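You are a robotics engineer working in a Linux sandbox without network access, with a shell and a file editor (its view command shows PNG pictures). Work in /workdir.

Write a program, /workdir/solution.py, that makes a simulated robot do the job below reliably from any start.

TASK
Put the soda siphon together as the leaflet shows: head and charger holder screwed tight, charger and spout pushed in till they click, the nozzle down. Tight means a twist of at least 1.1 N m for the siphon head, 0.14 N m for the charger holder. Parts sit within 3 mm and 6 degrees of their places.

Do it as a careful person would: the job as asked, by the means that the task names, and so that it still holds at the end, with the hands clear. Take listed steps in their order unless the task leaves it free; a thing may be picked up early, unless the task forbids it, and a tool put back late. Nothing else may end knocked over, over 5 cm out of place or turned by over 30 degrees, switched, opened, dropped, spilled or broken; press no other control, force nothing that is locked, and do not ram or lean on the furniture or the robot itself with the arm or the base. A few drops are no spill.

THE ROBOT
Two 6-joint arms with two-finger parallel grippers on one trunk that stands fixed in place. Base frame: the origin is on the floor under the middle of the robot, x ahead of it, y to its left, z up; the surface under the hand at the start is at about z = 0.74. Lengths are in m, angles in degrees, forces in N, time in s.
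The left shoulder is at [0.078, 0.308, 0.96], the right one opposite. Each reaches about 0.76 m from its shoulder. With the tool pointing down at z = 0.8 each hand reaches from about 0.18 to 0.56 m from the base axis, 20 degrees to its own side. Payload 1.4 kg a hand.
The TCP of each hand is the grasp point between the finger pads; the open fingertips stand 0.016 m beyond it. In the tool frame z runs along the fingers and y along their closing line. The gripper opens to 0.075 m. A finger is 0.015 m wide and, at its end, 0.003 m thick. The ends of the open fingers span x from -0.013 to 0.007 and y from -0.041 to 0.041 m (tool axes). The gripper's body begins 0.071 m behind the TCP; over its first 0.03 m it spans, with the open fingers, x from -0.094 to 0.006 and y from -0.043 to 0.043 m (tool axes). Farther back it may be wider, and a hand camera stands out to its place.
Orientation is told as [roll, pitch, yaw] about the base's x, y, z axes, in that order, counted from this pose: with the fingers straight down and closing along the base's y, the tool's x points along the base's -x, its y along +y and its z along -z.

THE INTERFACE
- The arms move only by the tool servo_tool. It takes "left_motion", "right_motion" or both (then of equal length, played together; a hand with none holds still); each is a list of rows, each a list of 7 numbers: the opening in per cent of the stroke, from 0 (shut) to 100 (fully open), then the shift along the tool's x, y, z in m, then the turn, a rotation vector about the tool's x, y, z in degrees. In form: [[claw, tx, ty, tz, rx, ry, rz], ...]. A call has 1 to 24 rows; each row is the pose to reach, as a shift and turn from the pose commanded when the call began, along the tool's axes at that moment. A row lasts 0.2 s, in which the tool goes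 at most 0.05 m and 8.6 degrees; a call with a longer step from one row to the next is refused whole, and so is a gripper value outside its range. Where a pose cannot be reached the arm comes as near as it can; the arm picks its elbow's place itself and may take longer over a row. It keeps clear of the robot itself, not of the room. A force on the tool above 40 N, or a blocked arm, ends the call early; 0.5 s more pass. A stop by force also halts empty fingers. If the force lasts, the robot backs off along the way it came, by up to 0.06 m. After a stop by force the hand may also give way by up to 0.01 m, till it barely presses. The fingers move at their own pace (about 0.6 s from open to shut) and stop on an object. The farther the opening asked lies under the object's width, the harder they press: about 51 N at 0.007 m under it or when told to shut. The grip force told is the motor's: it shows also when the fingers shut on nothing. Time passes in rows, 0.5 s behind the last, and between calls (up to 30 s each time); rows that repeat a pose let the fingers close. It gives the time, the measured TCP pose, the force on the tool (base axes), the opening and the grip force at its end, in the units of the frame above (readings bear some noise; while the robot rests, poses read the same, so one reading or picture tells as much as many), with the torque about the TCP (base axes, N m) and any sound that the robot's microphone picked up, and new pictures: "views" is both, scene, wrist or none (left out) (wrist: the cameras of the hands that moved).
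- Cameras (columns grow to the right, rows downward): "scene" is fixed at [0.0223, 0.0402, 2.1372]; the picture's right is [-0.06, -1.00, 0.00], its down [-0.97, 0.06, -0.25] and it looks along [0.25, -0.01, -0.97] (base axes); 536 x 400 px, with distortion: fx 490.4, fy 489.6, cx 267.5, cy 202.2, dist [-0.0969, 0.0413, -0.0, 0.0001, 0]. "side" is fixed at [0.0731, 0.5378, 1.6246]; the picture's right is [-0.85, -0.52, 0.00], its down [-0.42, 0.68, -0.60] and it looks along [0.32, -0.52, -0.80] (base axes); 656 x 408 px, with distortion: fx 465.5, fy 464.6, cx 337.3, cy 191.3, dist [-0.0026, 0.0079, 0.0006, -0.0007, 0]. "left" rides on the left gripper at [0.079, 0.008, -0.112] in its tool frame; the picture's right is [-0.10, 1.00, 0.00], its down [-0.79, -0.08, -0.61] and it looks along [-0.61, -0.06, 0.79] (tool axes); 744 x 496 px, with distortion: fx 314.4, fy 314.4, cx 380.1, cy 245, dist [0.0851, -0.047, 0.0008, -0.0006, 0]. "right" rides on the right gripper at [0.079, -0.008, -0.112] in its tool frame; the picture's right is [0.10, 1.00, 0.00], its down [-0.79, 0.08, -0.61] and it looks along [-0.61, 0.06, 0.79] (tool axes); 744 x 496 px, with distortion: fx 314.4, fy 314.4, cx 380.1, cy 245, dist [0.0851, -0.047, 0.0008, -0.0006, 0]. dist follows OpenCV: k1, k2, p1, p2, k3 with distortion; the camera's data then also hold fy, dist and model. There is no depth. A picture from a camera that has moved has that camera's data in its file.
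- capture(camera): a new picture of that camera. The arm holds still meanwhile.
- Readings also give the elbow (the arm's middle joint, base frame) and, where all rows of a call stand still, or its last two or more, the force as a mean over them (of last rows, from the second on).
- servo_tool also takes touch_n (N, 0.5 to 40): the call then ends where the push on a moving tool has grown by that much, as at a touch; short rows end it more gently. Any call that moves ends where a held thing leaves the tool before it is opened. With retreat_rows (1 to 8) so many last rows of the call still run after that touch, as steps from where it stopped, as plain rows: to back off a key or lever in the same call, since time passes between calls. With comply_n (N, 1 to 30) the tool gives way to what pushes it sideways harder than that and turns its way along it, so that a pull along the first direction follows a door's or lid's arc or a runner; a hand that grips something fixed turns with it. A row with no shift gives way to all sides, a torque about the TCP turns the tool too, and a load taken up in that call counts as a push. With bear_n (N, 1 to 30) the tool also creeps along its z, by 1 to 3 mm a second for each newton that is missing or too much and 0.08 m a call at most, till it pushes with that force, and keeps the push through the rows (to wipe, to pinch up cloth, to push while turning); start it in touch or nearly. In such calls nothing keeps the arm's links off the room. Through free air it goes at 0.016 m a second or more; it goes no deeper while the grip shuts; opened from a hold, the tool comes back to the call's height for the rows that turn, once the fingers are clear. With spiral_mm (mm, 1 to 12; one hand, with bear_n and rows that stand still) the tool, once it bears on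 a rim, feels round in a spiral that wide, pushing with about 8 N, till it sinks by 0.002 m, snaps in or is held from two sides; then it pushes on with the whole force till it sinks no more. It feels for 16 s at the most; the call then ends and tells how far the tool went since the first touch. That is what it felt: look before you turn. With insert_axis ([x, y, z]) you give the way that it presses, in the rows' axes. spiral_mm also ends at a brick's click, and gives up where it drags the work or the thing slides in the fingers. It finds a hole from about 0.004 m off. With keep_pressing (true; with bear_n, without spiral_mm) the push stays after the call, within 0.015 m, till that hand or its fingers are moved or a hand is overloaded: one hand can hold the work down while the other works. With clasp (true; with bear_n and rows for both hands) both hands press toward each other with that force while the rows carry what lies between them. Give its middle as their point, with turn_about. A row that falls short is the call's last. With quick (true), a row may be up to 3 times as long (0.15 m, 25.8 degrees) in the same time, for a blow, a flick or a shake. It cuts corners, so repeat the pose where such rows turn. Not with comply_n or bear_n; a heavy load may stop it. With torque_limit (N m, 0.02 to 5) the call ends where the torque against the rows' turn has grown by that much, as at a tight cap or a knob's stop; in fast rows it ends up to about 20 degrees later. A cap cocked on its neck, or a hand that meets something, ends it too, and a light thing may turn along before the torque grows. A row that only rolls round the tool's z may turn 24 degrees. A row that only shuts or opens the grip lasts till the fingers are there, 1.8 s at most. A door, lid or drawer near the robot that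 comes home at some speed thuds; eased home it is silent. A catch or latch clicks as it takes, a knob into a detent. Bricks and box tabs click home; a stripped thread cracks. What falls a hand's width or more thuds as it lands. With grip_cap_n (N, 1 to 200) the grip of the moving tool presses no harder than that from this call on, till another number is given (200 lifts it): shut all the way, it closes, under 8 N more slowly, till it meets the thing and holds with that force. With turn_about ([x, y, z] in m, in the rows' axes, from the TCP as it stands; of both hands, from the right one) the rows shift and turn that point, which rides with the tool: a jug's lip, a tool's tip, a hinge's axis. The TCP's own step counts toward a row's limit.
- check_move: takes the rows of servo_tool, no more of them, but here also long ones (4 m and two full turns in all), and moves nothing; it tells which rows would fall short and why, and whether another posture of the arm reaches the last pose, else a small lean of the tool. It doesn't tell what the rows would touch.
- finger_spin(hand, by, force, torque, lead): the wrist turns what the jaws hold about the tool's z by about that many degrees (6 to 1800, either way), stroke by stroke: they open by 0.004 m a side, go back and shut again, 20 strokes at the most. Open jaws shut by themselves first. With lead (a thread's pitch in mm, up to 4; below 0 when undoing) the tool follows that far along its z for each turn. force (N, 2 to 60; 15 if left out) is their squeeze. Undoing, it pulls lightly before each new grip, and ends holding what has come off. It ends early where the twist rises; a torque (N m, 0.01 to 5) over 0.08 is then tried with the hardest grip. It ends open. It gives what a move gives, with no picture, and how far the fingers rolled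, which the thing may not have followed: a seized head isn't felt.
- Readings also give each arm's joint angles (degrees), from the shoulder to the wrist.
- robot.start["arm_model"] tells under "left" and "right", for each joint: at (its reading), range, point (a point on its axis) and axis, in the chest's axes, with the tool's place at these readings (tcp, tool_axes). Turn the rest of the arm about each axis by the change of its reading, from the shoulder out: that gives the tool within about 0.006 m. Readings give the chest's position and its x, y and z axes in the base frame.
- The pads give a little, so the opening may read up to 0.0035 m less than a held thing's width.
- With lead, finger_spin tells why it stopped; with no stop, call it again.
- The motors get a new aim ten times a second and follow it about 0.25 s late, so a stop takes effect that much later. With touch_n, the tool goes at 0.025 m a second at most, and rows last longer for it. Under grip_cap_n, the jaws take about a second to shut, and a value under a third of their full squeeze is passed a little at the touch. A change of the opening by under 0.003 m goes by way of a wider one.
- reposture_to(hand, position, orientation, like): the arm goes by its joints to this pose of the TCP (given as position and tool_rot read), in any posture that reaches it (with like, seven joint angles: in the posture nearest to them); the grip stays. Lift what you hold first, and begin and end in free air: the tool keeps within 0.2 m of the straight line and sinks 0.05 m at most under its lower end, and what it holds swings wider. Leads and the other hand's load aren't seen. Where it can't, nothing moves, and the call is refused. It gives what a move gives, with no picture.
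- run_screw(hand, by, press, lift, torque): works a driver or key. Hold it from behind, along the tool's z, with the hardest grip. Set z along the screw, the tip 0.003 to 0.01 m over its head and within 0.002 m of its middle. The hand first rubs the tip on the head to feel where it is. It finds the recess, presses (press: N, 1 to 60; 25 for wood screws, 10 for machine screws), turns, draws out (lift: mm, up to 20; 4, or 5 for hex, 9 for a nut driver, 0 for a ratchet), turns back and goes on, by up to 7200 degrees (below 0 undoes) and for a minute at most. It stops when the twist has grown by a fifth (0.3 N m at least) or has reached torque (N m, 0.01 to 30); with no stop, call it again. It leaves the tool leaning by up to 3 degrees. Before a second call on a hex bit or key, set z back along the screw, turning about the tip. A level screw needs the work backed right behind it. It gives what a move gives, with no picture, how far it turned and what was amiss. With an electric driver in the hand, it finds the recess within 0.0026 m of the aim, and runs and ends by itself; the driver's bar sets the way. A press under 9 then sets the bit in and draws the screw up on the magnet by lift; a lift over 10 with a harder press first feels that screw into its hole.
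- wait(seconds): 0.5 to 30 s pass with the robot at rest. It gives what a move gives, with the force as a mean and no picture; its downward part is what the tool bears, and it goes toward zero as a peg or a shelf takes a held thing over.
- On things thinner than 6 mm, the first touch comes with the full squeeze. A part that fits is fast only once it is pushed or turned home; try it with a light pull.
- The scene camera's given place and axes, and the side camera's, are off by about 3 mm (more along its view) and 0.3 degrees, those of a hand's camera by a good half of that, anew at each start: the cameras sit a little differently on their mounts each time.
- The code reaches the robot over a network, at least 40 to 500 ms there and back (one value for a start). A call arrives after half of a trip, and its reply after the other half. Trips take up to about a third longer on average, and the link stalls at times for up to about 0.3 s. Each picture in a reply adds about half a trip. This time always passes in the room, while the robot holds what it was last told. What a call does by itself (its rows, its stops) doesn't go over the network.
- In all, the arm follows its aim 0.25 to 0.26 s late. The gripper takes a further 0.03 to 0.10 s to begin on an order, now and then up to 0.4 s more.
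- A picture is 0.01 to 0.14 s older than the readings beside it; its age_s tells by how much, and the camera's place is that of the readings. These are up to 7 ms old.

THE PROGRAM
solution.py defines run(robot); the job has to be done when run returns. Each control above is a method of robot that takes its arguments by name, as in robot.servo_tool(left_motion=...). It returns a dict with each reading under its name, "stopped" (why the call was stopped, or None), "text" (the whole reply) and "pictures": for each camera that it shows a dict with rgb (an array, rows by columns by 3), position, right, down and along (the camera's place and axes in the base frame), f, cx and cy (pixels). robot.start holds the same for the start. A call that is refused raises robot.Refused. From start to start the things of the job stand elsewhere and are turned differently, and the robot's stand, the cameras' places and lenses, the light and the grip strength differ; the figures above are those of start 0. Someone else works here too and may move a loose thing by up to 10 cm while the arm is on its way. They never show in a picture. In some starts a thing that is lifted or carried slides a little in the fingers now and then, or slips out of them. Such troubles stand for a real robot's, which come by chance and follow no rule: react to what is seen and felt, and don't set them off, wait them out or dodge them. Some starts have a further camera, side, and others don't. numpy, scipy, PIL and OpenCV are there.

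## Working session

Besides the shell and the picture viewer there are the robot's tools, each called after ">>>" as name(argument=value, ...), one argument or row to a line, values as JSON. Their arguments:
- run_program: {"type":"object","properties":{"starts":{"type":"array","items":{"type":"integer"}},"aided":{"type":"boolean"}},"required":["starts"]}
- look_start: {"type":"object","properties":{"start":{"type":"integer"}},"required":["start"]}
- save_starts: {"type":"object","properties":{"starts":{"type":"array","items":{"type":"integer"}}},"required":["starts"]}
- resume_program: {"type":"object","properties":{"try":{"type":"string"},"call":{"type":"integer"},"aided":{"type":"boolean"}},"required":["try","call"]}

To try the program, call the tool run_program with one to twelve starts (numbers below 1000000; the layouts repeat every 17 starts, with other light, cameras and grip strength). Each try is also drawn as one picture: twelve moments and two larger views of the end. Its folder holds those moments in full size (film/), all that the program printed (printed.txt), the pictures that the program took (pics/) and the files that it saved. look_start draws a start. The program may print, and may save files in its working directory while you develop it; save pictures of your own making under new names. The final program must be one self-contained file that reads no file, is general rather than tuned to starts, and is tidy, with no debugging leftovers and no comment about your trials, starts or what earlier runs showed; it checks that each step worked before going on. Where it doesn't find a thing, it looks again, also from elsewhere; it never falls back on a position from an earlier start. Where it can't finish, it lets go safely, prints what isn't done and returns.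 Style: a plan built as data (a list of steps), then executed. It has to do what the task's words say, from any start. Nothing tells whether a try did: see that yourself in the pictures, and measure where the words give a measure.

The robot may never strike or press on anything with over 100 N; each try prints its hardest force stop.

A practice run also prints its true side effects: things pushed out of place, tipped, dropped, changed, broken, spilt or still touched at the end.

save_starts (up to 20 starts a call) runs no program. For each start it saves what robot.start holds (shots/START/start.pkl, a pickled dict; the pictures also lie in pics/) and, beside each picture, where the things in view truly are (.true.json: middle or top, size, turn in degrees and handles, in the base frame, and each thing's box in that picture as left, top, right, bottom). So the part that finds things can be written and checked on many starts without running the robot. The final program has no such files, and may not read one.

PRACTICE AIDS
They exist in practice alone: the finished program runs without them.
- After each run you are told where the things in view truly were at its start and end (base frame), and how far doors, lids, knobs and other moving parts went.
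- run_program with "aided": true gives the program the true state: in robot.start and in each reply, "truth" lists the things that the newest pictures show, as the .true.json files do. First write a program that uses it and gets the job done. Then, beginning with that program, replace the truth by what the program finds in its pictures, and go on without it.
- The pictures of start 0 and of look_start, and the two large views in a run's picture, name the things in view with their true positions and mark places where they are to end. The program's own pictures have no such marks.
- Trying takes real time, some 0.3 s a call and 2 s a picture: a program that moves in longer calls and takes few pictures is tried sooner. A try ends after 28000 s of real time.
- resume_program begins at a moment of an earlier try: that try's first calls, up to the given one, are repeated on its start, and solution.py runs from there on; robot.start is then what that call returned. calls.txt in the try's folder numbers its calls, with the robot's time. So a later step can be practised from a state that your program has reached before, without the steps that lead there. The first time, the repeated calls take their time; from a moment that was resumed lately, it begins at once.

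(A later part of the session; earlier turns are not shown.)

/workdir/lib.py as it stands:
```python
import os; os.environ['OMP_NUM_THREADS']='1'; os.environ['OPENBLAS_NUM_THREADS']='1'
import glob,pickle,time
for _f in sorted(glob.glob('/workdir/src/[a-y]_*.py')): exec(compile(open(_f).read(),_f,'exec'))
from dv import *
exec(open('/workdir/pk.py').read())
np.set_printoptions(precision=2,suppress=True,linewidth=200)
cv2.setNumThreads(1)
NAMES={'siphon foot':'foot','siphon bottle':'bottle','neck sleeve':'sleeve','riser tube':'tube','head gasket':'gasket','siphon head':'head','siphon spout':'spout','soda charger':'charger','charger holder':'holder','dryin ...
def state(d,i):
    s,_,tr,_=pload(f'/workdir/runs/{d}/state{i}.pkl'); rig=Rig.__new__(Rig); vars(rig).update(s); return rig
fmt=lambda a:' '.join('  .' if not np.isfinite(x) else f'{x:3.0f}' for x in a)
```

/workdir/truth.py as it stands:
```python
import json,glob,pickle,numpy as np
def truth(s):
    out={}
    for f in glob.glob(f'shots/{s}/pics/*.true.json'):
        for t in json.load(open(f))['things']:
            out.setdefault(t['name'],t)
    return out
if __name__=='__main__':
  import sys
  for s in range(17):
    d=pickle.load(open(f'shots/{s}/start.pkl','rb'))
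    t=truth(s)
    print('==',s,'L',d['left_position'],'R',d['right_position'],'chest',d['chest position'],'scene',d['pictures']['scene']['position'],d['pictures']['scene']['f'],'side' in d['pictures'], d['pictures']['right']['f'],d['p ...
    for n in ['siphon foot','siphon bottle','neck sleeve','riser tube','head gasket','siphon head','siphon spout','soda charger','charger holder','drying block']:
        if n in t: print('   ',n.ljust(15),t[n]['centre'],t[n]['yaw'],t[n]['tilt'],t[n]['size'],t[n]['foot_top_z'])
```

```bash
cd /workdir; cat src/h_motion.py src/i_plan.py
```

```text
# ---------------------------------------------------------------- moving

STROKE = 0.075


class Trouble(Exception):
    """A step did not go as planned."""


class Drive:
    """The command of an arm's joints. They stick: a moving joint trails its command by middle +- band."""

    def __init__(self, q):
        self.command, self.known = q, True
        self.trail = np.radians([[0, 0.35], [-0.1, 0.95], [-0.15, 0.8], [0, 0.62], [0, 0.6], [0, 0.55]])
        self.P = np.tile(np.diag(np.radians([0.25, 0.15]) ** 2), (6, 1, 1))
        self.heading = np.zeros(6)

    def edge(self, heading):
        return self.trail[:, 0] + heading * self.trail[:, 1]

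    def lead(self, q, change):
        """How far the command must run ahead for the joints to go on from q by this change."""
        heading, lag = np.sign(change), self.command - q
        edge = self.edge(heading)
        taken_up = (heading == self.heading) & ((lag - edge) * heading > -0.5 * self.trail[:, 1])
        known = np.where(taken_up | ((lag - edge) * heading > 0), lag, edge - heading * np.radians(0.1))
        lead = edge + (known - edge) * np.exp(-np.abs(change) / np.radians(2))
        return np.where(np.abs(change) > np.radians(0.02), lead, lag)

    def learn(self, before, q):
        """Takes in where the joints came to rest after a move in free air."""
        moved, lag = np.abs(q - before) > np.radians(0.12), self.command - q
        self.heading = np.where(moved, np.sign(q - before), self.heading)
        if not self.known:
            self.command, self.known = q + np.where(moved, self.edge(self.heading), np.clip(lag, self.edge(-1), self.edge(1))), True
            self.P[:, 0, 0] += np.radians(0.25) ** 2
            return
        self.P += np.diag(np.radians([0.025, 0.012]) ** 2) * min(1 + effort(before, q), 30)
        H = np.c_[np.ones(6), self.heading] * moved[:, None]
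        PH = rotate(self.P, H)
        gain = PH / (dot(H, PH) + np.radians(0.15) ** 2)[:, None]
        self.trail += gain * np.clip(lag - self.edge(self.heading), -0.015, 0.015)[:, None]
        self.trail[:, 1] = np.clip(self.trail[:, 1], np.radians(0.15), np.radians(1.8))
        self.P -= gain[:, :, None] * PH[:, None, :]

    def lose(self, q):
        """The robot has changed the command by itself."""
        self.command, self.known, self.heading = q + self.trail[:, 0], False, np.zeros(6)


class Rig:
    """The robot with what is known of it, and its moves in true poses."""

    def __init__(self, robot):
        self.robot = robot
        self.chains = {side: Chain(robot.start, side) for side in SIDES}
        self.belief, self.widths = Belief(self.chains), {}
        self.eyes = Eyes(self.belief, self.widths, {})
        self.claw = {side: 100.0 for side in SIDES}
        self.read(robot.start)
        self.drives = {side: Drive(self.belief.q[side]) for side in SIDES}

    def read(self, reply):
        self.reply = reply
        for side in SIDES:
            self.belief.moved(side, self.chains[side].read(reply))
            self.widths[side] = reply[side + "_width"]

    def call(self, name, **arguments):
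        reply = getattr(self.robot, name)(**arguments)
        if "clock" in reply:
            self.read(reply)
        return reply

    def picture(self, side):
        return self.call("capture", camera=side)["pictures"][side]

    def force(self, side):
        return np.array(self.reply.get(side + "_mean force", self.reply[side + "_force"]), float)

    def commands(self, side, path, pace):
        """Joint commands, one to a row, that take the arm along a path of postures in spite of its sticking."""
        chain, drive = self.chains[side], copy.copy(self.drives[side])
        last, rows = self.belief.q[side], []
        for corner in path:
            change = corner - last
            dense = chain.frames(last + np.linspace(0, 1, 9)[:, None] * change)[0]
            steps = twist_to(dense[:-1], dense[1:])
            size = 8 * max(norm(steps[:, :3]).max() / 0.04, np.degrees(norm(steps[:, 3:]).max()) / 7)
            count = int(max(size, effort(last, corner) / 8) / pace) + 1
            part = last + np.arange(1, count + 1)[:, None] / count * change + drive.lead(last, change)
            first = twist_to(*chain.frames(np.array([drive.command, part[0]]))[0])
            if norm(first[:3]) > 0.047 or np.degrees(norm(first[3:])) > 8.1:
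                rows += list(np.linspace(drive.command, part[0], 4)[1:-1])
            rows += list(part)
            last, drive.command, drive.heading = corner, part[-1], np.sign(change)
        return np.array(rows)

    def rows(self, side, commands):
        now, *poses = self.chains[side].frames(np.vstack([self.drives[side].command, commands]))[0]
        steps = inverse(now) @ np.array(poses)
        return np.c_[np.full(len(steps), self.claw[side]), origin(steps), np.degrees(rot_log(axes(steps)))].tolist()

    def play(self, commands, **options):
        """Sends equally many commands to one arm or both; False if the call fell short."""
        for i in range(0, len(next(iter(commands.values()))), 24):
            motions = {side + "_motion": self.rows(side, rows[i:i + 24]) for side, rows in commands.items()}
            reply = self.call("servo_tool", **motions, **options)
            done = not reply["stopped"] and "out of reach" not in reply["text"]
            for side, rows in commands.items():
                self.drives[side].command = rows[i:i + 24][-1]
                if not done or "bear_n" in options:
                    self.drives[side].lose(self.belief.q[side])
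            if not done:
                return False
        return True

    def follow(self, side, path, pace=0.8, free=True, rest=2, **options):
        """Runs along a path of postures. In free air the joints' lag is learnt from the readings."""
        path = np.vstack([self.belief.q[side], path])
        commands = self.commands(side, path[1:], pace)
        done = self.play({side: np.vstack([commands] + [commands[-1]] * rest)}, **options)
        if done and free and rest:
            self.drives[side].learn(path[-2], self.belief.q[side])
        return done

    def miss(self, side, goal, point=(0, 0, 0)):
        """How far a point of the tool is from where it would be at the goal, and the tool's turn, in mm and degrees."""
        now = self.belief.pose(side)
        return (apply(now, point) - apply(goal, point)) / MM, np.degrees(norm(twist_to(now, goal)[3:]))

    def line(self, side, goal, step=0.03):
        """Postures on the straight way of the tool to a pose."""
        now = self.belief.pose(side)
        twist = twist_to(now, goal)
        count = int(max(norm(twist[:3]) / step, np.degrees(norm(twist[3:])) / 15)) + 1
        path, room = self.belief.posture(side, nudged(now, twist * np.arange(1, count + 1)[:, None] / count))
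        if room.min() < -1.5:
            raise Trouble(f"the {side} hand cannot reach its goal")
        return path

    def go(self, side, goal, pace=0.5, **options):
        """Straight to a pose."""
        return self.follow(side, self.line(side, goal), pace, **options)

    def trim(self, side, goal, mm, point=(0, 0, 0), loose=Z, tries=6):
        """Small moves until a point of the tool is within mm of its place, or within 2.5 mm along loose.
        Shoulder and elbow can only jump, so the wrist does the finest part."""
        for _ in range(tries):
            off, angle = self.miss(side, goal, point)
            across = np.eye(3) - np.outer(loose, loose)
            if abs(off @ loose) > 2.5 or angle > 1.5:
                self.go(side, goal, 0.15)
                continue
            if norm(across @ off) < mm:
                return True
            q = self.belief.q[side]
            T, J = self.chains[side].jacobian(q)
            reach = across @ (carry(rotate(axes(T), point)) @ J)[:3, 3:5]
            change = np.linalg.solve(reach.T @ reach + 0.03 ** 2 * np.eye(2), -reach.T @ off * MM)
            if np.degrees(norm(change)) > 1.2:
                self.go(side, goal, 0.15)
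                continue
            change[norm(reach.T) * np.abs(change) < 0.4 * mm * MM] = 0
            self.follow(side, q + np.r_[0, 0, 0, change, 0], 0.3)
        return False

    def travel(self, side, goal, pace=0.8):
        """Through free air to a posture."""
        for _ in range(3):
            path = route(Room(self.belief, self.widths, side), self.belief.q[side], goal)
            if path is None:
                break
            for i, corner in enumerate(path, 1):
                if not self.follow(side, corner, pace, rest=2 * (i == len(path))):
                    break
            else:
                return
        raise Trouble(f"the {side} arm finds no free way")

    def grip(self, side, width, **options):
        """Sets the opening; 0 shuts the fingers on what is between them."""
        self.claw[side] = float(np.clip(width / STROKE * 100, 0, 100))
        return self.play({side: np.array([self.drives[side].command] * 2)}, **options)


# ---------------------------------------------------------------- the parts, and where to take them

@dataclasses.dataclass(frozen=True)
class Grip:
    """The middle between the fingers' contacts, the width there and how far the fingertips
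    reach past it, in mm; and the leans of the tool that suit it, in degrees."""
    at: tuple
    width: float
    bite: float
    tilts: tuple
    cost: float = 0.0
    slant: float = 0.0
    yaw: float = 0.0

    def grasp(self, tilt, flip):
        """The tool's pose in the part's axes. A shallow bite is taken with the fingers' leading corner."""
        R = tool_turns([tilt], [0], [flip])[0]
        corner = max(5.5 - self.bite, 0) * np.clip(-4 * R[2, 0], -1, 1)
        return pose(np.array(self.at) * MM, turn(Z, self.yaw) @ turn(X, self.slant) @ R) @ pose(np.array([-corner, 0, self.bite - 16]) * MM)


@dataclasses.dataclass(frozen=True)
class Part:
    """How a part is held and how it goes on its base. It enters along its own axis `way`, over `entry` mm,
    with `play` mm to spare at the mouth, and is let go `over` mm short of its seat; below 0 it is pressed."""
    grips: tuple
    base: str = None
    seat: np.ndarray = None
    entry: float = 0.0
    play: float = 0.0
    over: float = 0.0
    way: tuple = (0, 0, -1)
    round: bool = True


def seat(x, y, z, yaw=0):
    return pose(np.array([x, y, z]) * MM, turn(Z, yaw))


PARTS = {
    "foot": Part((Grip((0, 35.6, 16), 8.5, 4.5, (0, 15, 30), slant=14),)),
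    "bottle": Part((Grip((0, 0, 154), 35.2, 10, (0, 10, 20, 30, 45)), Grip((0, 0, 85), 59.6, 14, (60, 75, 90), 3)),
                   "foot", seat(0, 0, 5), 17, 2.5, -3),
    "sleeve": Part((Grip((0, 0, 53), 35.2, 5, (0, 10, 20, 30, 45, 60, 75)),), "bottle", seat(0, 0, 115), 50, 2.3, 4),
    "tube": Part((Grip((0, 0, 152.5), 29.6, 5, (30, 40, 50, 60, 70, 80, 95)), Grip((0, 0, 112), 8, 6, (60, 85, 110, 125))),
                 "sleeve", seat(0, 0, -94), 150, 5, 9),
    "gasket": Part((Grip((0, 0, 3.6), 32, 2.2, (0, 10, 20, 30)),), "tube", seat(0, 0, 155), 16, 2.2, 0.5),
    "head": Part((Grip((0, 0, 46.5), 36, 4, (0, 10, -10, 20, -20, 30, -30), yaw=90),), "bottle", seat(0, 0, 162), 30, 2.5, -1,
                 round=False),
    "spout": Part((Grip((-17, 0, 0), 16.2, 5, (0, 15, -15, 30, -30, 45, -45)),), "head", seat(0, -32.3, 45, 90), 12, 1.3, 0,
                  (1, 0, 0), False),
    "charger": Part((Grip((0, 0, 42), 17.8, 14, (0, 10, 20, 30, 45)), Grip((0, 0, 45), 17.8, 6.5, (30, 45, 60, 75), 1)),
                    "head", seat(52, 0, 45), 10, 2, 0),
    "holder": Part((Grip((0, 0, 48), 30.2, 13, (0, 10, 20, 30, 45, 60, 75)),), "head", seat(52, 0, 44), 67, 2.5, 0),
}
SPINS = pose(R=turn(Z, np.arange(0, 360, 15)))
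STAND_OFF = 0.055
HOVER = 0.018
PARKED = {side: pose((0.25, 0.35 * OUTWARD[side], 1.0), tool_turns([8], [0])[0]) for side in SIDES}


def backed(tool, distance):
    return tool @ pose(-distance * Z)


def opening(grip):
    return min(STROKE, (grip.width + 20) * MM)


def grasp_kinds(grips):
    """Each grip at each lean, with the camera to either side: grips, tool poses and costs."""
    kinds = [(grip, tilt, flip) for grip in grips for tilt in grip.tilts for flip in (0, 180)]
    return ([k[0] for k in kinds], np.array([grip.grasp(tilt, flip) for grip, tilt, flip in kinds]),
            np.array([grip.cost for grip, _, _ in kinds]))


def rate(room, tools, loaded=True, **near):
    """A cost for each row of tool poses; infinite where one is out of reach or too near to something.
    Things named may come as near as given, in mm."""
    q, free = room.belief.posture(room.side, tools)
    free = free.min(-1)
    cost, chosen = np.full(free.shape, np.inf), free > 2
    if chosen.any():
        gaps = room.gaps(q[chosen].reshape(-1, 6), loaded).reshape(chosen.sum(), tools.shape[-3], -1).min(1)
        least, easy = room.needs(4, **near), room.needs(22, **{name: gap + 0.1 for name, gap in near.items()})
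        cost[chosen] = np.where((gaps >= least).all(1), 5 * ramp(free[chosen], 14, 2) ** 2
                                + 6 * (ramp(gaps, easy, least) ** 2).sum(1), np.inf)
    return cost


def leaning(tools):
    return degrees_between(tools[..., :3, 2], -Z) / 30


def stack_of(belief, name):
    """The thing and all that stands or falls with it."""
    return [other for other in belief.things() if belief.root(other) == belief.root(name)]


def room_for(rig, side, belief=None, **options):
    """The room as it will be with the other arm out of the way, unless that arm is holding something."""
    belief, other = (belief or rig.belief).copy(), OTHER[side]
    if other not in map(belief.root, belief.things()):
        belief.moved(other, belief.posture(other, PARKED[other])[0])
    return Room(belief, rig.widths, side, **options)


def rate_picks(rig, side, name, grips, grasps, belief=None):
    """Costs by kind of grasp and by turn about the part, and those turns."""
    T = (belief or rig.belief).pose(name)
    level = np.degrees(np.arctan2(T[2, 1], T[2, 0]))
    spins = pose(R=turn(Z, level)) @ SPINS if PARTS[name].round else np.eye(4)[None]
    tools = T @ spins @ grasps[:, None]
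    cost = np.full(tools.shape[:2], np.inf)
    for grip in set(grips):
        chosen = np.array([g is grip for g in grips])
        room = room_for(rig, side, belief, width=opening(grip))
        own = tools[chosen]
        near = {"table": 0.3, name: 0.5, **({"block": 0.5} if name == "spout" else {})}
        cost[chosen] = rate(room, np.stack([own, backed(own, STAND_OFF), shifted(own, 0.045 * Z)], 2), **near)
    lying = abs(T[2, 2]) < 0.7
    return cost + lying * 40 * np.abs(tools[..., 2, 1]) + leaning(tools), spins


def rate_placings(rig, side, name, grips, grasps, goals, entry, belief=None):
    """Costs by kind of grasp and by pose that the part may be put in."""
    belief, part = belief or rig.belief, PARTS[name]
    tools = goals @ grasps[:, None]
    out = -rotate(axes(goals), part.way) * (entry * MM + HOVER)
    near = {other: -2.5 for other in stack_of(belief, part.base) if part.base} if entry else {}
    cost = np.full(tools.shape[:2], np.inf)
    for grip in set(grips):
        chosen = np.array([g is grip for g in grips])
        room = room_for(rig, side, belief, width=(grip.width + 12) * MM, without=[name])
        own = tools[chosen]
        stations = np.stack([own, shifted(own, out / 2), shifted(own, out), backed(own, 0.04)], 2)
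        cost[chosen] = rate(room, stations, table=0.3, **near)
    return cost + leaning(tools)


@dataclasses.dataclass
class Choice:
    cost: float
    side: str
    grip: Grip
    grasp: np.ndarray
    spin: np.ndarray


def choose(rig, name, goals, entry, belief=None, sides=SIDES):
    """The best hand and grasp to take a part and put it in one of the goal poses."""
    grips, grasps, extra = grasp_kinds(PARTS[name].grips)
    choices = []
    for side in sides:
        picks, spins = rate_picks(rig, side, name, grips, grasps, belief)
        total = extra + picks.min(1) + rate_placings(rig, side, name, grips, grasps, goals, entry, belief).min(1)
        kind = total.argmin()
        choices.append(Choice(total[kind], side, grips[kind], grasps[kind], spins[picks[kind].argmin()]))
    return min(choices, key=lambda choice: choice.cost)


def crowding(belief, name, poses):
    """For each pose, the gap that a thing would have to all others."""
    balls = SHAPES[name].filling
    centres = apply(poses, balls[:, :3])
    return np.min([SHAPES[other].gap(belief.pose(other), centres, balls[:, 3], 0.15).min(-1)
                   for other in belief.things() if other not in stack_of(belief, name)], 0)


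def halfway_place(rig, name):
    """Poses on the table that a part can be brought to, and from which it can be brought to its seat."""
    belief, part = rig.belief, PARTS[name]
    grips, grasps, extra = grasp_kinds(part.grips)
    upright = name != "tube"
    rest = np.eye(4) if upright else LYING[name]
    rest = shifted(rest, -apply(rest, SHAPES[name].centre) * [1, 1, 0])
    x, y = (a.ravel() for a in np.meshgrid(np.arange(0.25, 0.48, 0.025), np.arange(-0.27, 0.28, 0.03)))
    places = pose(np.c_[x, y + belief.pose("leaflet")[1, 3], 0 * x + TABLE])[:, None] @ SPINS[::2] @ rest
    places = places if upright else places.reshape(-1, 1, 4, 4)
    crowded = 8 * ramp(crowding(belief, name, places).min(1), 0.06, 0.012) ** 2
    order = np.argsort(crowded + norm(origin(places[:, 0]) - origin(belief.pose(name))) + np.arange(len(places)) % 7 / 3)
    chosen = order[crowded[order] < 8][:360 // places.shape[1]]
    total = crowded[chosen]
    for far_end in (lambda side: rate_picks(rig, side, name, grips, grasps)[0],
                    lambda side: rate_placings(rig, side, name, grips, grasps, seats_of(belief, name), part.entry)):
        best = np.full(len(chosen), np.inf)
        for side in SIDES:
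            cost = far_end(side).min(1) + extra
            for kind in np.argsort(cost)[:min(3, np.isfinite(cost).sum())]:
                here = rate_placings(rig, side, name, [grips[kind]], grasps[[kind]], places[chosen].reshape(-1, 4, 4), 0)
                best = np.minimum(best, cost[kind] + here.reshape(len(chosen), -1).min(1))
        total = total + best
    if not np.isfinite(total.min(initial=np.inf)):
        raise Trouble(f"no hand can take the {name} to its place")
    return places[chosen[total.argmin()]]


def seats_of(belief, name):
    """All poses in which a part sits on its base."""
    part = PARTS[name]
    return belief.pose(part.base) @ part.seat @ (np.eye(4)[None] if name == "spout" else SPINS)


GAZE = pose(origin(MOUNT) * [1, 0, 1], turn(Y, -21))


def viewpoint(rig, side, name, points, doubt, distances=(0.17, 0.24), tilts=(15, 35, 55, 72), later=None):
    """The posture from which a hand's camera shows some points of a thing unhidden and takes most of the doubt
    away, or None. It stays clear of the other arm, also in the posture that this will take later."""
    belief, other = rig.belief, OTHER[side]
    turns = tool_turns(tilts, np.arange(0, 360, 20), (0, 60, -60, 120, -120))
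    gazes = np.concatenate([backed(pose(points.mean(0), turns), distance) for distance in distances])
    tools = gazes @ inverse(GAZE)
    cost = rate(Room(belief, rig.widths, side), tools[:, None])
    if later is not None:
        ahead = belief.copy()
        ahead.moved(other, later)
        cost = np.maximum(cost, rate(Room(ahead, rig.widths, side), tools[:, None]))
    free = np.isfinite(cost)
    if not free.any():
        return None
    q, eyes, along = belief.posture(side, tools[free])[0], origin(gazes[free]), gazes[free][:, :3, 2]
    balls = [np.column_stack(robot_balls(belief, other, belief.q[other], rig.widths[other]))]
    balls += [np.c_[apply(belief.pose(n), SHAPES[n].filling[:, :3]), SHAPES[n].filling[:, 3]]
              for n in belief.things() if n not in stack_of(belief, name)]
    balls = np.vstack(balls)
    offsets, spans = balls[:, :3] - points[:, None], (eyes[:, None] - points)[:, :, None]
    nearest = np.clip(dot(offsets, spans) / dot(spans, spans), 0, 1)[..., None] * spans
    hidden = ramp((norm(offsets - nearest) - balls[:, 3]).min(-1), 0.02, 0).mean(1)
    grain = (norm(eyes - points.mean(0)) * 0.004)[:, None, None]
    told = (np.eye(3) - 0.95 * along[:, :, None] * along[:, None]) / grain ** 2
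    left = np.sqrt(np.linalg.eigvalsh(np.linalg.inv(np.linalg.inv(doubt + (0.1 * MM) ** 2 * np.eye(3)) + told))[:, -1])
    return q[np.argmin(cost[free] + 12 * hidden + 8 * left / MM + effort(belief.q[side], q) / 80)]
```

```bash
cd /workdir; cat src/j_job.py src/k_main.py src/z*.py x2.py
```

```text
# ---------------------------------------------------------------- looking round

SURVEY = [(0.25, 0.32, 0, 0), (0.38, 0.33, 12, 0), (0.38, 0.17, 15, 30), (0.26, 0.13, 0, 10)]
RESTLESS = spread((0.25, 0.25, 0.02), (0.02, 0.02, 0.1))
PUSHED = spread((2.5, 2.5, 0.1), (0.1, 0.1, 2))
SLIPPED = spread(1.2, (2, 5, 2))


def park(rig, side):
    goal = rig.belief.posture(side, PARKED[side])[0]
    if effort(rig.belief.q[side], goal) > 8:
        rig.travel(side, goal)


def survey(rig):
    """Both hands photograph the table in turn."""
    belief, shots = rig.belief, []
    for side in sorted(SIDES, key=lambda s: -abs(belief.pose(s)[1, 3])):
        park(rig, side)
    for side in SIDES:
        for x, y, tilt, yaw in SURVEY:
            tool = pose((x, y * OUTWARD[side], 0.99), tool_turns([tilt], [-yaw * OUTWARD[side]])[0])
            rig.travel(side, belief.posture(side, tool)[0])
            shots.append(Shot(rig.eyes, side, rig.picture(side)))
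        park(rig, side)
    read_survey(rig.eyes, shots)


def look(rig, side):
    """Takes a picture and brings the belief up to date; tells of each thing whether it was seen."""
    belief = rig.belief
    view = rig.eyes.view(side, rig.picture(side))
    for name in belief.things():
        if belief.parent[name] is None and name != "leaflet":
            belief.loosen(name, RESTLESS)
    rig.eyes.track_fingers(view)
    return rig.eyes.track_all(view)


# ---------------------------------------------------------------- taking and putting

def stand(belief, name):
    """The thing stands upright on the table."""
    belief.tie(name, None, (0, 0, 0), (0, 0, TABLE), [2], 0.1, (Z, Z), 0.1)


def grasp(rig, name, choice):
    """Brings the open hand to a part, watching it, and shuts the fingers on it."""
    belief, side, grip = rig.belief, choice.side, choice.grip
    belief.respin(name, choice.spin)
    tool = lambda back: backed(belief.pose(name) @ choice.grasp, back)
    rig.claw[side] = opening(grip) / STROKE * 100
    rig.travel(side, belief.posture(side, tool(STAND_OFF))[0])
    belief.loosen(belief.root(name), PUSHED)
    if not look(rig, side)[name]:
        raise Trouble(f"the {name} is not where it was")
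    rig.go(side, tool(0.012), pace=0.35)
    if look(rig, side)[name] is False:
        raise Trouble(f"the {name} is not where it was")
    rig.go(side, tool(0), pace=0.2)
    rig.trim(side, tool(0), 1.2, tries=3)
    rig.grip(side, 0)
    if not -5 < rig.widths[side] / MM - grip.width < 3.5:
        raise Trouble(f"the fingers did not close on the {name}")


def take(rig, name, choice):
    belief, side = rig.belief, choice.side
    grasp(rig, name, choice)
    middle = apply(choice.grasp, (0, 0, (16 - choice.grip.bite) * MM))
    belief.attach(name, side)
    belief.loosen(name, spread((0.7, 3, 0.5), (2, 1, 2)), middle)
    belief.tie(name, side, middle, (0, 0, 0), [1], 0.3)
    rig.go(side, shifted(belief.pose(side), 0.045 * Z), pace=0.3)
    check_hold(rig, side, name, choice.grip)


def check_hold(rig, side, name, grip):
    belief = rig.belief
    belief.loosen(name, SLIPPED, apply(inverse(belief.local[name]), (0, 0, (16 - grip.bite) * MM)))
    if rig.widths[side] / MM < grip.width - 6:
        raise Trouble(f"the {name} has slipped out")
    return look(rig, side)


def hover(rig, side, name, grip, frame, seats, entry):
    """Carries a held part to just before the best of its seats; returns the tool's pose as a function of the way left."""
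    belief, part = rig.belief, PARTS[name]
    cost = rate_placings(rig, side, name, [grip], inverse(belief.local[name])[None], belief.pose(frame) @ seats, entry)[0]
    if not np.isfinite(cost.min()):
        raise Trouble(f"the {name} cannot be put down as it is held")
    chosen = seats[cost.argmin()]
    out = -np.array(part.way) if entry else axes(chosen).T @ Z
    tool = lambda left: belief.pose(frame) @ chosen @ pose(out * left * MM) @ inverse(belief.local[name])
    rig.travel(side, belief.posture(side, tool(entry + HOVER / MM))[0])
    if frame:
        belief.loosen(belief.root(frame), PUSHED)
    check_hold(rig, side, name, grip)
    return tool


def doubt_across(belief, name):
    """The covariance of a part's leading end against its base, across its way and in the room's axes."""
    part = PARTS[name]
    way = rotate(axes(part.seat), part.way)
    across = axes(belief.pose(part.base)) @ (np.eye(3) - np.outer(way, way))
    return across @ belief.doubt(name, part.base) @ across.T


def watch(rig, side, name, later):
    """The free hand goes where its camera shows best how a part meets its base."""
    belief = rig.belief
    points = np.array([origin(belief.pose(name)), apply(belief.pose(name), SHAPES[name].centre)])
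    doubt = doubt_across(belief, name)
    q = viewpoint(rig, side, PARTS[name].base, points, doubt * (3 * MM) ** 2 / np.trace(doubt), later=later)
    if q is not None:
        rig.claw[side] = 100.0
        rig.travel(side, q)
        look(rig, side)


def line_up(rig, side, name, tool, left):
    """Moves and looks until the part's leading end is before its seat."""
    belief, part, other = rig.belief, PARTS[name], OTHER[side]
    way = rotate(axes(belief.pose(name)), part.way)
    watch(rig, other, name, belief.posture(side, tool(0))[0])
    rig.go(side, tool(left), pace=0.3)
    for _ in range(5):
        rig.trim(side, tool(left), part.play / 4, origin(belief.local[name]), way, tries=4)
        look(rig, side)
        look(rig, other)
        off, angle = rig.miss(side, tool(left), origin(belief.local[name]))
        if np.sqrt(np.linalg.eigvalsh(doubt_across(belief, name))[-1]) > (0.3 + part.play / 3.5) * MM:
            watch(rig, other, name, belief.posture(side, tool(0))[0])
        elif norm(cross(off, way)) < part.play / 2.5 and angle < 2:
            return
    raise Trouble(f"the {name} does not line up with its place")


def let_go(rig, side, name, grip, frame):
    belief = rig.belief
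    belief.attach(name, frame)
    rig.grip(side, (grip.width + 12) * MM)
    rig.go(side, backed(belief.pose(side), 0.04), pace=0.3)


def set_down(rig, side, name, grip, goals):
    belief = rig.belief
    tool = hover(rig, side, name, grip, None, goals, 0)
    rig.go(side, tool(4), pace=0.3)
    rig.go(side, tool(-1), pace=0.15, free=False)
    let_go(rig, side, name, grip, None)
    belief.loosen(name, spread(2, 3))
    if goals[0][2, 2] > 0.99:
        stand(belief, name)
    look(rig, side)


def insert(rig, side, name, grip):
    belief, part = rig.belief, PARTS[name]
    seats = part.seat @ (np.eye(4)[None] if name == "spout" else SPINS)
    tool = hover(rig, side, name, grip, part.base, seats, part.entry)
    line_up(rig, side, name, tool, part.entry + 4)
    rig.go(side, tool(part.entry - 8), pace=0.12, free=False)
    look(rig, side)
    look(rig, OTHER[side])
    rig.go(side, tool(part.over), pace=0.25, free=False)
    look(rig, side)
    let_go(rig, side, name, grip, part.base)
    belief.local[name] = belief.local[name] @ pose(np.array(part.way) * max(part.over, 0) * 0.7 * MM)
    belief.loosen(name, spread((0.7, 0.7, 2 + part.over / 3), 2), (0, 0, part.entry * MM))
    look(rig, side)
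    look(rig, OTHER[side])


def move(rig, name, goals):
    """Puts a part elsewhere on the table."""
    choice = choose(rig, name, goals, 0)
    if not np.isfinite(choice.cost):
        raise Trouble(f"no hand can move the {name}")
    park(rig, OTHER[choice.side])
    take(rig, name, choice)
    set_down(rig, choice.side, name, choice.grip, goals)


def fit(rig, name):
    belief = rig.belief
    choice = choose(rig, name, seats_of(belief, name), PARTS[name].entry)
    if choice.cost > 20:
        move(rig, name, halfway_place(rig, name))
        choice = choose(rig, name, seats_of(belief, name), PARTS[name].entry)
    if not np.isfinite(choice.cost):
        raise Trouble(f"no hand can take the {name} to its place")
    park(rig, OTHER[choice.side])
    take(rig, name, choice)
    insert(rig, choice.side, name, choice.grip)


def centre_foot(rig):
    belief = rig.belief
    x, y = (a.ravel() for a in np.meshgrid(np.arange(0.27, 0.43, 0.01), np.arange(-0.07, 0.07, 0.01)))
    spots = pose(np.c_[x, y, 0 * x + TABLE])
    cost = 10 * ramp(crowding(belief, "foot", spots), 0.07, 0) ** 2 + norm(np.c_[x - 0.32, y + 0.02]) / 0.04
    move(rig, "foot", spots[cost.argmin()] @ SPINS)


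PLAN = [
    (survey,),
    (centre_foot,),
    (fit, "bottle"),
    (fit, "sleeve"),
    (fit, "tube"),
    (fit, "gasket"),
    (fit, "head"),
]


def run(robot):
    rig = Rig(robot)
    for action, *arguments in PLAN:
        action(rig, *arguments)

BODY = Grip((0, 0, 95), 59.6, 18, (76, 80, 84))
def steady(rig, side):
    grips, grasps, _ = grasp_kinds([BODY])
    cost, spins = rate_picks(rig, side, "bottle", grips, grasps)
    kind, spin = np.unravel_index(cost.argmin(), cost.shape)
    L('steady', cost.min(), kind)
    grasp(rig, "bottle", Choice(cost.min(), side, BODY, grasps[kind], spins[spin]))
    rig.belief.attach("foot", side)
    rig.belief.loosen("foot", spread(1.5, 1))
    look(rig, side)

def stroke(rig, side, n, step=30):
    belief = rig.belief
    grip = PARTS['head'].grips[0]
    gs = [grip.grasp(0, f) for f in (0, 180)]
    q, room = belief.posture(side, np.array([belief.pose('head') @ g for g in gs]))
    L('rolls', np.degrees(q[:, 5]), room, np.degrees(belief.posture(side, belief.pose('head') @ gs[0] @ pose(R=turn(Z, 10)))[0][5]))
    g = gs[np.argmin(np.where(room > 1, q[:, 5], 9))]
    grasp(rig, 'head', Choice(0, side, grip, g, np.eye(4)))
    T0 = belief.pose('head')
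    belief.attach('head', side)
    axis = pose(origin(T0) * [1, 1, 1])
    hand = belief.pose(side)
    for a in range(step, 181, step):
        goals = axis @ pose(-2 * MM * Z, turn(Z, -np.linspace(a - step, a, 4)[1:])) @ inverse(axis) @ hand
        path, room = belief.posture(side, goals)
        if room.min() < 2: break
        ok = rig.follow(side, path, 0.8, free=False, torque_limit=1.0)
        L('   a', a, 'roll', np.degrees(belief.q[side][5]).round(1), 'lag', np.degrees(rig.drives[side].command - belief.q[side]), 'LT', rig.reply['left_ft_torque'], 'Lp', origin(belief.pose('left')) * 1000, [(t['yaw'], t['foot_top_z'][0], t['tilt']) for t in (DEV['truth']['head'], DEV['truth']['bottle'])])
        if not ok: break
    belief.attach('head', 'bottle')
    belief.loosen('head', spread(1, (1, 1, 4)))
    rig.grip(side, 0.05)
    rig.go(side, backed(belief.pose(side), 0.035), pace=0.3)
    look(rig, side)

PLAN += [(park, 'right'), (steady, 'left')] + [(stroke, 'right', i) for i in range(4)]cat: 'src/z*.py': No such file or directory
```

```bash
cd /workdir; cat dev.py pk.py dv.py; ls runs | tail -12; cat t7.py
```

```text
# ================================================================ development wrapper
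import os, pickle, time, traceback
np.set_printoptions(precision=1, suppress=True, linewidth=200)
cv2.setNumThreads(1)
TRUE = {'siphon foot': 'foot', 'siphon bottle': 'bottle', 'neck sleeve': 'sleeve', 'riser tube': 'tube', 'head gasket': 'gasket',
        'siphon head': 'head', 'siphon spout': 'spout', 'soda charger': 'charger', 'charger holder': 'holder', 'drying block': 'block'}
DEV = dict(calls=0, truth={}, notes=[], rig=None, log=None, keep=True)


def L(*a):
    if DEV['log'] is None: DEV['log'] = open('log.txt', 'a')
    print(*a, file=DEV['log'], flush=True)


def _call(self, name, **kw):
    reply = _call0(self, name, **kw)
    DEV['calls'] += 1
    for t in reply.get('truth') or []:
        if t['name'] in TRUE: DEV['truth'][TRUE[t['name']]] = t
    if name != 'capture':
        with open('calls.pkl', 'ab') as f: pickle.dump((DEV['calls'], name, kw, {k: v for k, v in reply.items() if k != 'pictures'}, dict(self.belief.q)), f)
        sides = [s for s in SIDES if s + '_motion' in kw or kw.get('hand') == s] or SIDES
        opts = {k: v for k, v in kw.items() if not k.endswith('_motion')}
        extra = [l for l in reply['text'].split('\n') if not l.startswith(('clock', 'left_', 'right_', 'chest', 'left joints', 'right joints'))]
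        L(f" #{DEV['calls']} {reply['clock']:.0f}s {name[:5]}", *[f"{s[0]} n{len(kw.get(s + '_motion', []))} p{origin(self.belief.pose(s)) * 1000} F{self.force(s)} T{np.round(reply[s + '_ft_torque'], 2).tolist()} w{self.widths[s] * 1000:.1f}/{reply[s + '_grip_force']:.0f}" for s in sides],
          opts or '', reply['stopped'] or '', ' '.join(extra)[:400])
    return reply


_call0, Rig.call = Rig.call, _call


def _go(self, side, goal, *a, **kw):
    reply = _go0(self, side, goal, *a, **kw)
    t = twist_to(goal, self.belief.pose(side))
    L(f"   go miss {t[:3] * 1000} {np.degrees(norm(t[3:])):.1f}deg")
    return reply


_go0, Rig.go = Rig.go, _go


def _trim(self, side, goal, mm, point=(0, 0, 0), *a, **kw):
    c = DEV['calls']
    r = _trim0(self, side, goal, mm, point, *a, **kw)
    off, angle = self.miss(side, goal, point)
    L(f"   trim {r} in {DEV['calls'] - c} miss {off} {angle:.1f}deg")
    return r


_trim0, Rig.trim = Rig.trim, _trim


def _note(self, view, m):
    DEV['notes'].append((m.name, m.support, norm(m.z), m.outline.uv.copy() if len(m.outline.points) else None))


Eyes.note = _note


def _look(rig, side, *a, **kw):
    DEV['notes'].clear()
    pic0 = rig.picture
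    keep = []
    rig.picture = lambda s: keep.append(pic0(s)) or keep[-1]
    before = rig.belief.copy()
    try: seen = _look0(rig, side, *a, **kw)
    finally: del rig.picture
    im = cv2.resize(keep[0]['rgb'][..., ::-1], None, fx=2, fy=2)
    for n, s, z, uv in DEV['notes']:
        if uv is not None:
            for u in uv: cv2.circle(im, tuple(np.round(2 * u + .5).astype(int).tolist()), 1, (0, 255, 0) if seen.get(n, True) else (0, 0, 255), -1)
    cv2.imwrite(f"v{DEV['calls']:03d}.jpg", im, [cv2.IMWRITE_JPEG_QUALITY, 80])
    if DEV.get('keep'): pdump((before, dict(rig.widths), rig.eyes.grey, side, keep[0]), f"v{DEV['calls']:03d}.pkl")
    L(f" #{DEV['calls']} LOOK {side[0]}", ' '.join(f"{n[:4]}{'+' if seen.get(n, True) else '?' if seen[n] is None else '!'}{s:.2f}/{z:.0f}" for n, s, z, _ in DEV['notes']))
    b = rig.belief
    for n in b.things():
        if b.parent[n] in SIDES and PARTS.get(n):
            base = PARTS[n].base
            line = f"     {n} in hand {origin(b.local[n]) * 1000} ax {b.local[n][:3, 2] * 57.3}"
            if base in b.local:
                T = inverse(b.pose(base) @ PARTS[n].seat) @ b.pose(n)
                line += f" to seat {origin(T) * 1000} {degrees_between(T[:3, 2], Z):.1f}deg sd {np.sqrt(np.diag(b.doubt(n, base))) * 1000}"
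                if n in DEV['truth'] and base in DEV['truth']:
                    e = (true_centre(b, n) - true_centre(b, base) - DEV['truth'][n]['centre'] + DEV['truth'][base]['centre']) * 1000
                    line += f" ERR {e} tilt {degrees_between(b.pose(n)[:3, 2], Z):.0f}/{DEV['truth'][n]['tilt']}"
            L(line)
    return seen


_look0, look = look, _look


def true_centre(b, n):
    return apply(b.pose(n), np.array({'head': (19.5e-3, 12.8e-3, .034), 'spout': (-.0155, 0, -.0095)}.get(n, SHAPES[n].centre)))


def dump(rig):
    b = rig.belief
    for n in b.things():
        if n == 'leaflet': continue
        t = DEV['truth'].get(n)
        if b.parent[n] or n == 'foot':
            L(f"    {n} on {b.parent[n]} {origin(b.local[n]) * 1000} tilt {degrees_between(b.local[n][:3, 2], Z):.1f} yaw {np.degrees(np.arctan2(*b.pose(n)[1::-1, 0])):.0f}",
              f"true {t['centre']} z{t['foot_top_z']} tilt {t['tilt']} yaw {t['yaw']}" if t else '')


def save(rig, i):
    state = {k: v for k, v in vars(rig).items() if k not in ('robot', 'reply')}
    pdump((state, DEV['calls'], DEV['truth'], i), f'state{i}.pkl')


def restore(robot, path):
    state, DEV['calls'], DEV['truth'], i = pload(path)
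    rig = Rig.__new__(Rig)
    vars(rig).update(state, robot=robot, reply=robot.start)
    return rig, i


def run(robot):
    t0 = time.time()
    rig, first = restore(robot, RESUME) if RESUME else (Rig(robot), 0)
    for i, (action, *arguments) in list(enumerate(PLAN))[first:]:
        L(f"== step {i} {action.__name__} {arguments} after call {DEV['calls']} real {time.time() - t0:.0f}s cpu {time.process_time():.0f}")
        save(rig, i)
        try: action(rig, *arguments)
        except Exception as e:
            L(traceback.format_exc()); print('FAILED', i, action.__name__, arguments, repr(e)); dump(rig); return
        dump(rig)
    L(f"== end after call {DEV['calls']} real {time.time() - t0:.0f}s"); save(rig, len(PLAN))


class _P(pickle.Pickler):
    def persistent_id(self, o):
        if isinstance(o, type) and globals().get(o.__name__) is o and o.__module__ == Rig.__module__: return o.__name__


class _U(pickle.Unpickler):
    def persistent_load(self, n): return globals()[n]


def pdump(o, path):
    with open(path, 'wb') as f: _P(f, 2).dump(o)


def pload(path):
    with open(path, 'rb') as f: return _U(f).load()
import pickle,glob,numpy as np,cv2
def load(n):
    f=sorted(glob.glob(f'/workdir/runs/{int(n):03d}_*/log.pkl'))[0]
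    return pickle.load(open(f,'rb'))
def pics(n,cams=('left','right')):
    st,log=load(n); out=[]
    for name,tag,kw,o in log:
        for c,p in o.get('pictures',{}).items():
            if c in cams: out.append((c,p,o,tag))
    return out
def sheet(ims,cols,name):
    ims=list(ims); H=max(i.shape[0] for i in ims); W=max(i.shape[1] for i in ims)
    ims=[np.pad(i,((0,H-i.shape[0]),(0,W-i.shape[1]),(0,0))) for i in ims]
    while len(ims)%cols: ims.append(np.zeros_like(ims[0]))
    cv2.imwrite(name,np.vstack([np.hstack(ims[i:i+cols]) for i in range(0,len(ims),cols)])[...,::-1])
def crop(im,cx,cy,w,h,s=2,flip=True):
    x=int(np.clip(cx-w/2,0,im.shape[1]-w)); y=int(np.clip(cy-h/2,0,im.shape[0]-h))
    c=cv2.resize(im[y:y+h,x:x+w],None,fx=s,fy=s,interpolation=cv2.INTER_CUBIC)
    return np.ascontiguousarray(c[::-1,::-1]) if flip else c
def load(n,s='*'):
    f=sorted(glob.glob(f'/workdir/runs/{int(n):03d}_start{s}/log.pkl'))[0]
    return pickle.load(open(f,'rb'))
def grid(im,x0,y0,w,h,s,step=20,gamma=0.6):
    c=cv2.resize((255*(im[y0:y0+h,x0:x0+w]/255.)**gamma).astype(np.uint8),None,fx=s,fy=s,interpolation=cv2.INTER_CUBIC)
    for x in range((x0+step-1)//step*step,x0+w,step):
        for y in range((y0+step-1)//step*step,y0+h,step):
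            cv2.circle(c,(int((x-x0+.5)*s),int((y-y0+.5)*s)),1,(255,0,0),-1)
        cv2.putText(c,str(x),(int((x-x0+.5)*s)-12,10),0,0.38,(0,0,255),1)
    for y in range((y0+step-1)//step*step,y0+h,step): cv2.putText(c,str(y),(0,int((y-y0+.5)*s)+4),0,0.38,(0,0,255),1)
    return c
def calls(d):
    f=open(f'/workdir/runs/{d}/calls.pkl','rb'); out=[]
    while True:
        try: out.append(pickle.load(f))
        except EOFError: return out
def plot(series,name,W=1400,h=150):
    ims=[]
    for title,ys in series:
        im=np.full((h,W,3),255,np.uint8); ys=np.atleast_2d(ys); lo,hi=ys.min(),ys.max(); hi=max(hi,lo+1e-9)
        f=lambda y:(h-8-(y-lo)/(hi-lo)*(h-16))
        cv2.line(im,(0,int(f(0))),(W,int(f(0))),(200,200,200))
        for y,c in zip(ys,[(255,0,0),(0,0,255),(0,150,0),(0,0,0)]):
            p=np.c_[np.linspace(5,W-5,len(y)),f(y)].astype(np.int32); cv2.polylines(im,[p],False,c)
            for u in p: cv2.circle(im,tuple(u.tolist()),1,c,-1)
        cv2.putText(im,f'{title} {lo:.2f}..{hi:.2f}',(5,12),0,0.45,(0,0,0)); im[-1]=0; ims.append(im)
    cv2.imwrite(name,np.vstack(ims)[...,::-1])
010_start9
011_start9
012_start9
013_start1
013_start4
013_start9
014_start10
014_start6
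014_start9
015_start10
015_start9
016_start9
from lib import *
from truth import truth
import sys,types
def true_belief(s):
    st=pickle.load(open(f'shots/{s}/start.pkl','rb')); ch={h:Chain(st,h) for h in SIDES}; b=Belief(ch)
    for h in SIDES: b.moved(h,b.posture(h,PARKED[h])[0])
    for n,t in truth(s).items():
        if n not in NAMES: continue
        n=NAMES[n]; c=np.array(t['centre']); R=turn(Z,t['yaw'])
        if n=='leaflet': T=pose((c[0]-0.085,c[1],TABLE))
        elif n=='tube':
            R=R@turn(Z,-90)@turn(Y,t['tilt']); T=pose(c-R@np.array([0,0,.09]),R); T[2,3]=TABLE+(0.004 if t['tilt']>50 else 0.007)
        else:
            k={'head':(19.5e-3,12.8e-3,.034),'spout':(-.0155,0,-.0095)}.get(n,SHAPES[n].centre); T=pose(c-R@np.array(k),R)
            if n!='spout': T[2,3]=TABLE
            else: T[2,3]=TABLE+0.047
        b.put(n,T,spread(1,1))
    return types.SimpleNamespace(belief=b,widths={h:0.075 for h in SIDES})
def tilt(c): return degrees_between(c.grasp[:3,2],-Z)*(1 if c.grasp[2,0]<0 else -1)
if __name__=='__main__':
  for s in range(17):
    rig=true_belief(s); b=rig.belief; t0=time.time(); line=f'{s:2d} '
    b.put('foot',pose((float(sys.argv[1]),float(sys.argv[2]),TABLE)),spread(1,1))
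    for n in list(PARTS)[1:]:
        if n not in b.local: line+=f'{n[:4]} ?    '; continue
        g=seats_of(b,n)
        if n=='spout': g=b.pose('head')@SPINS@PARTS[n].seat
        c=choose(rig,n,g,PARTS[n].entry); line+=f'{n[:4]} {c.side[0]}{tilt(c):4.0f} {c.cost:4.1f} | '
        b.put(n,inverse(b.pose(PARTS[n].base))@(b.pose(PARTS[n].base)@PARTS[n].seat),spread(1,1),PARTS[n].base)
    print(line,f'{time.time()-t0:.0f}s')
```

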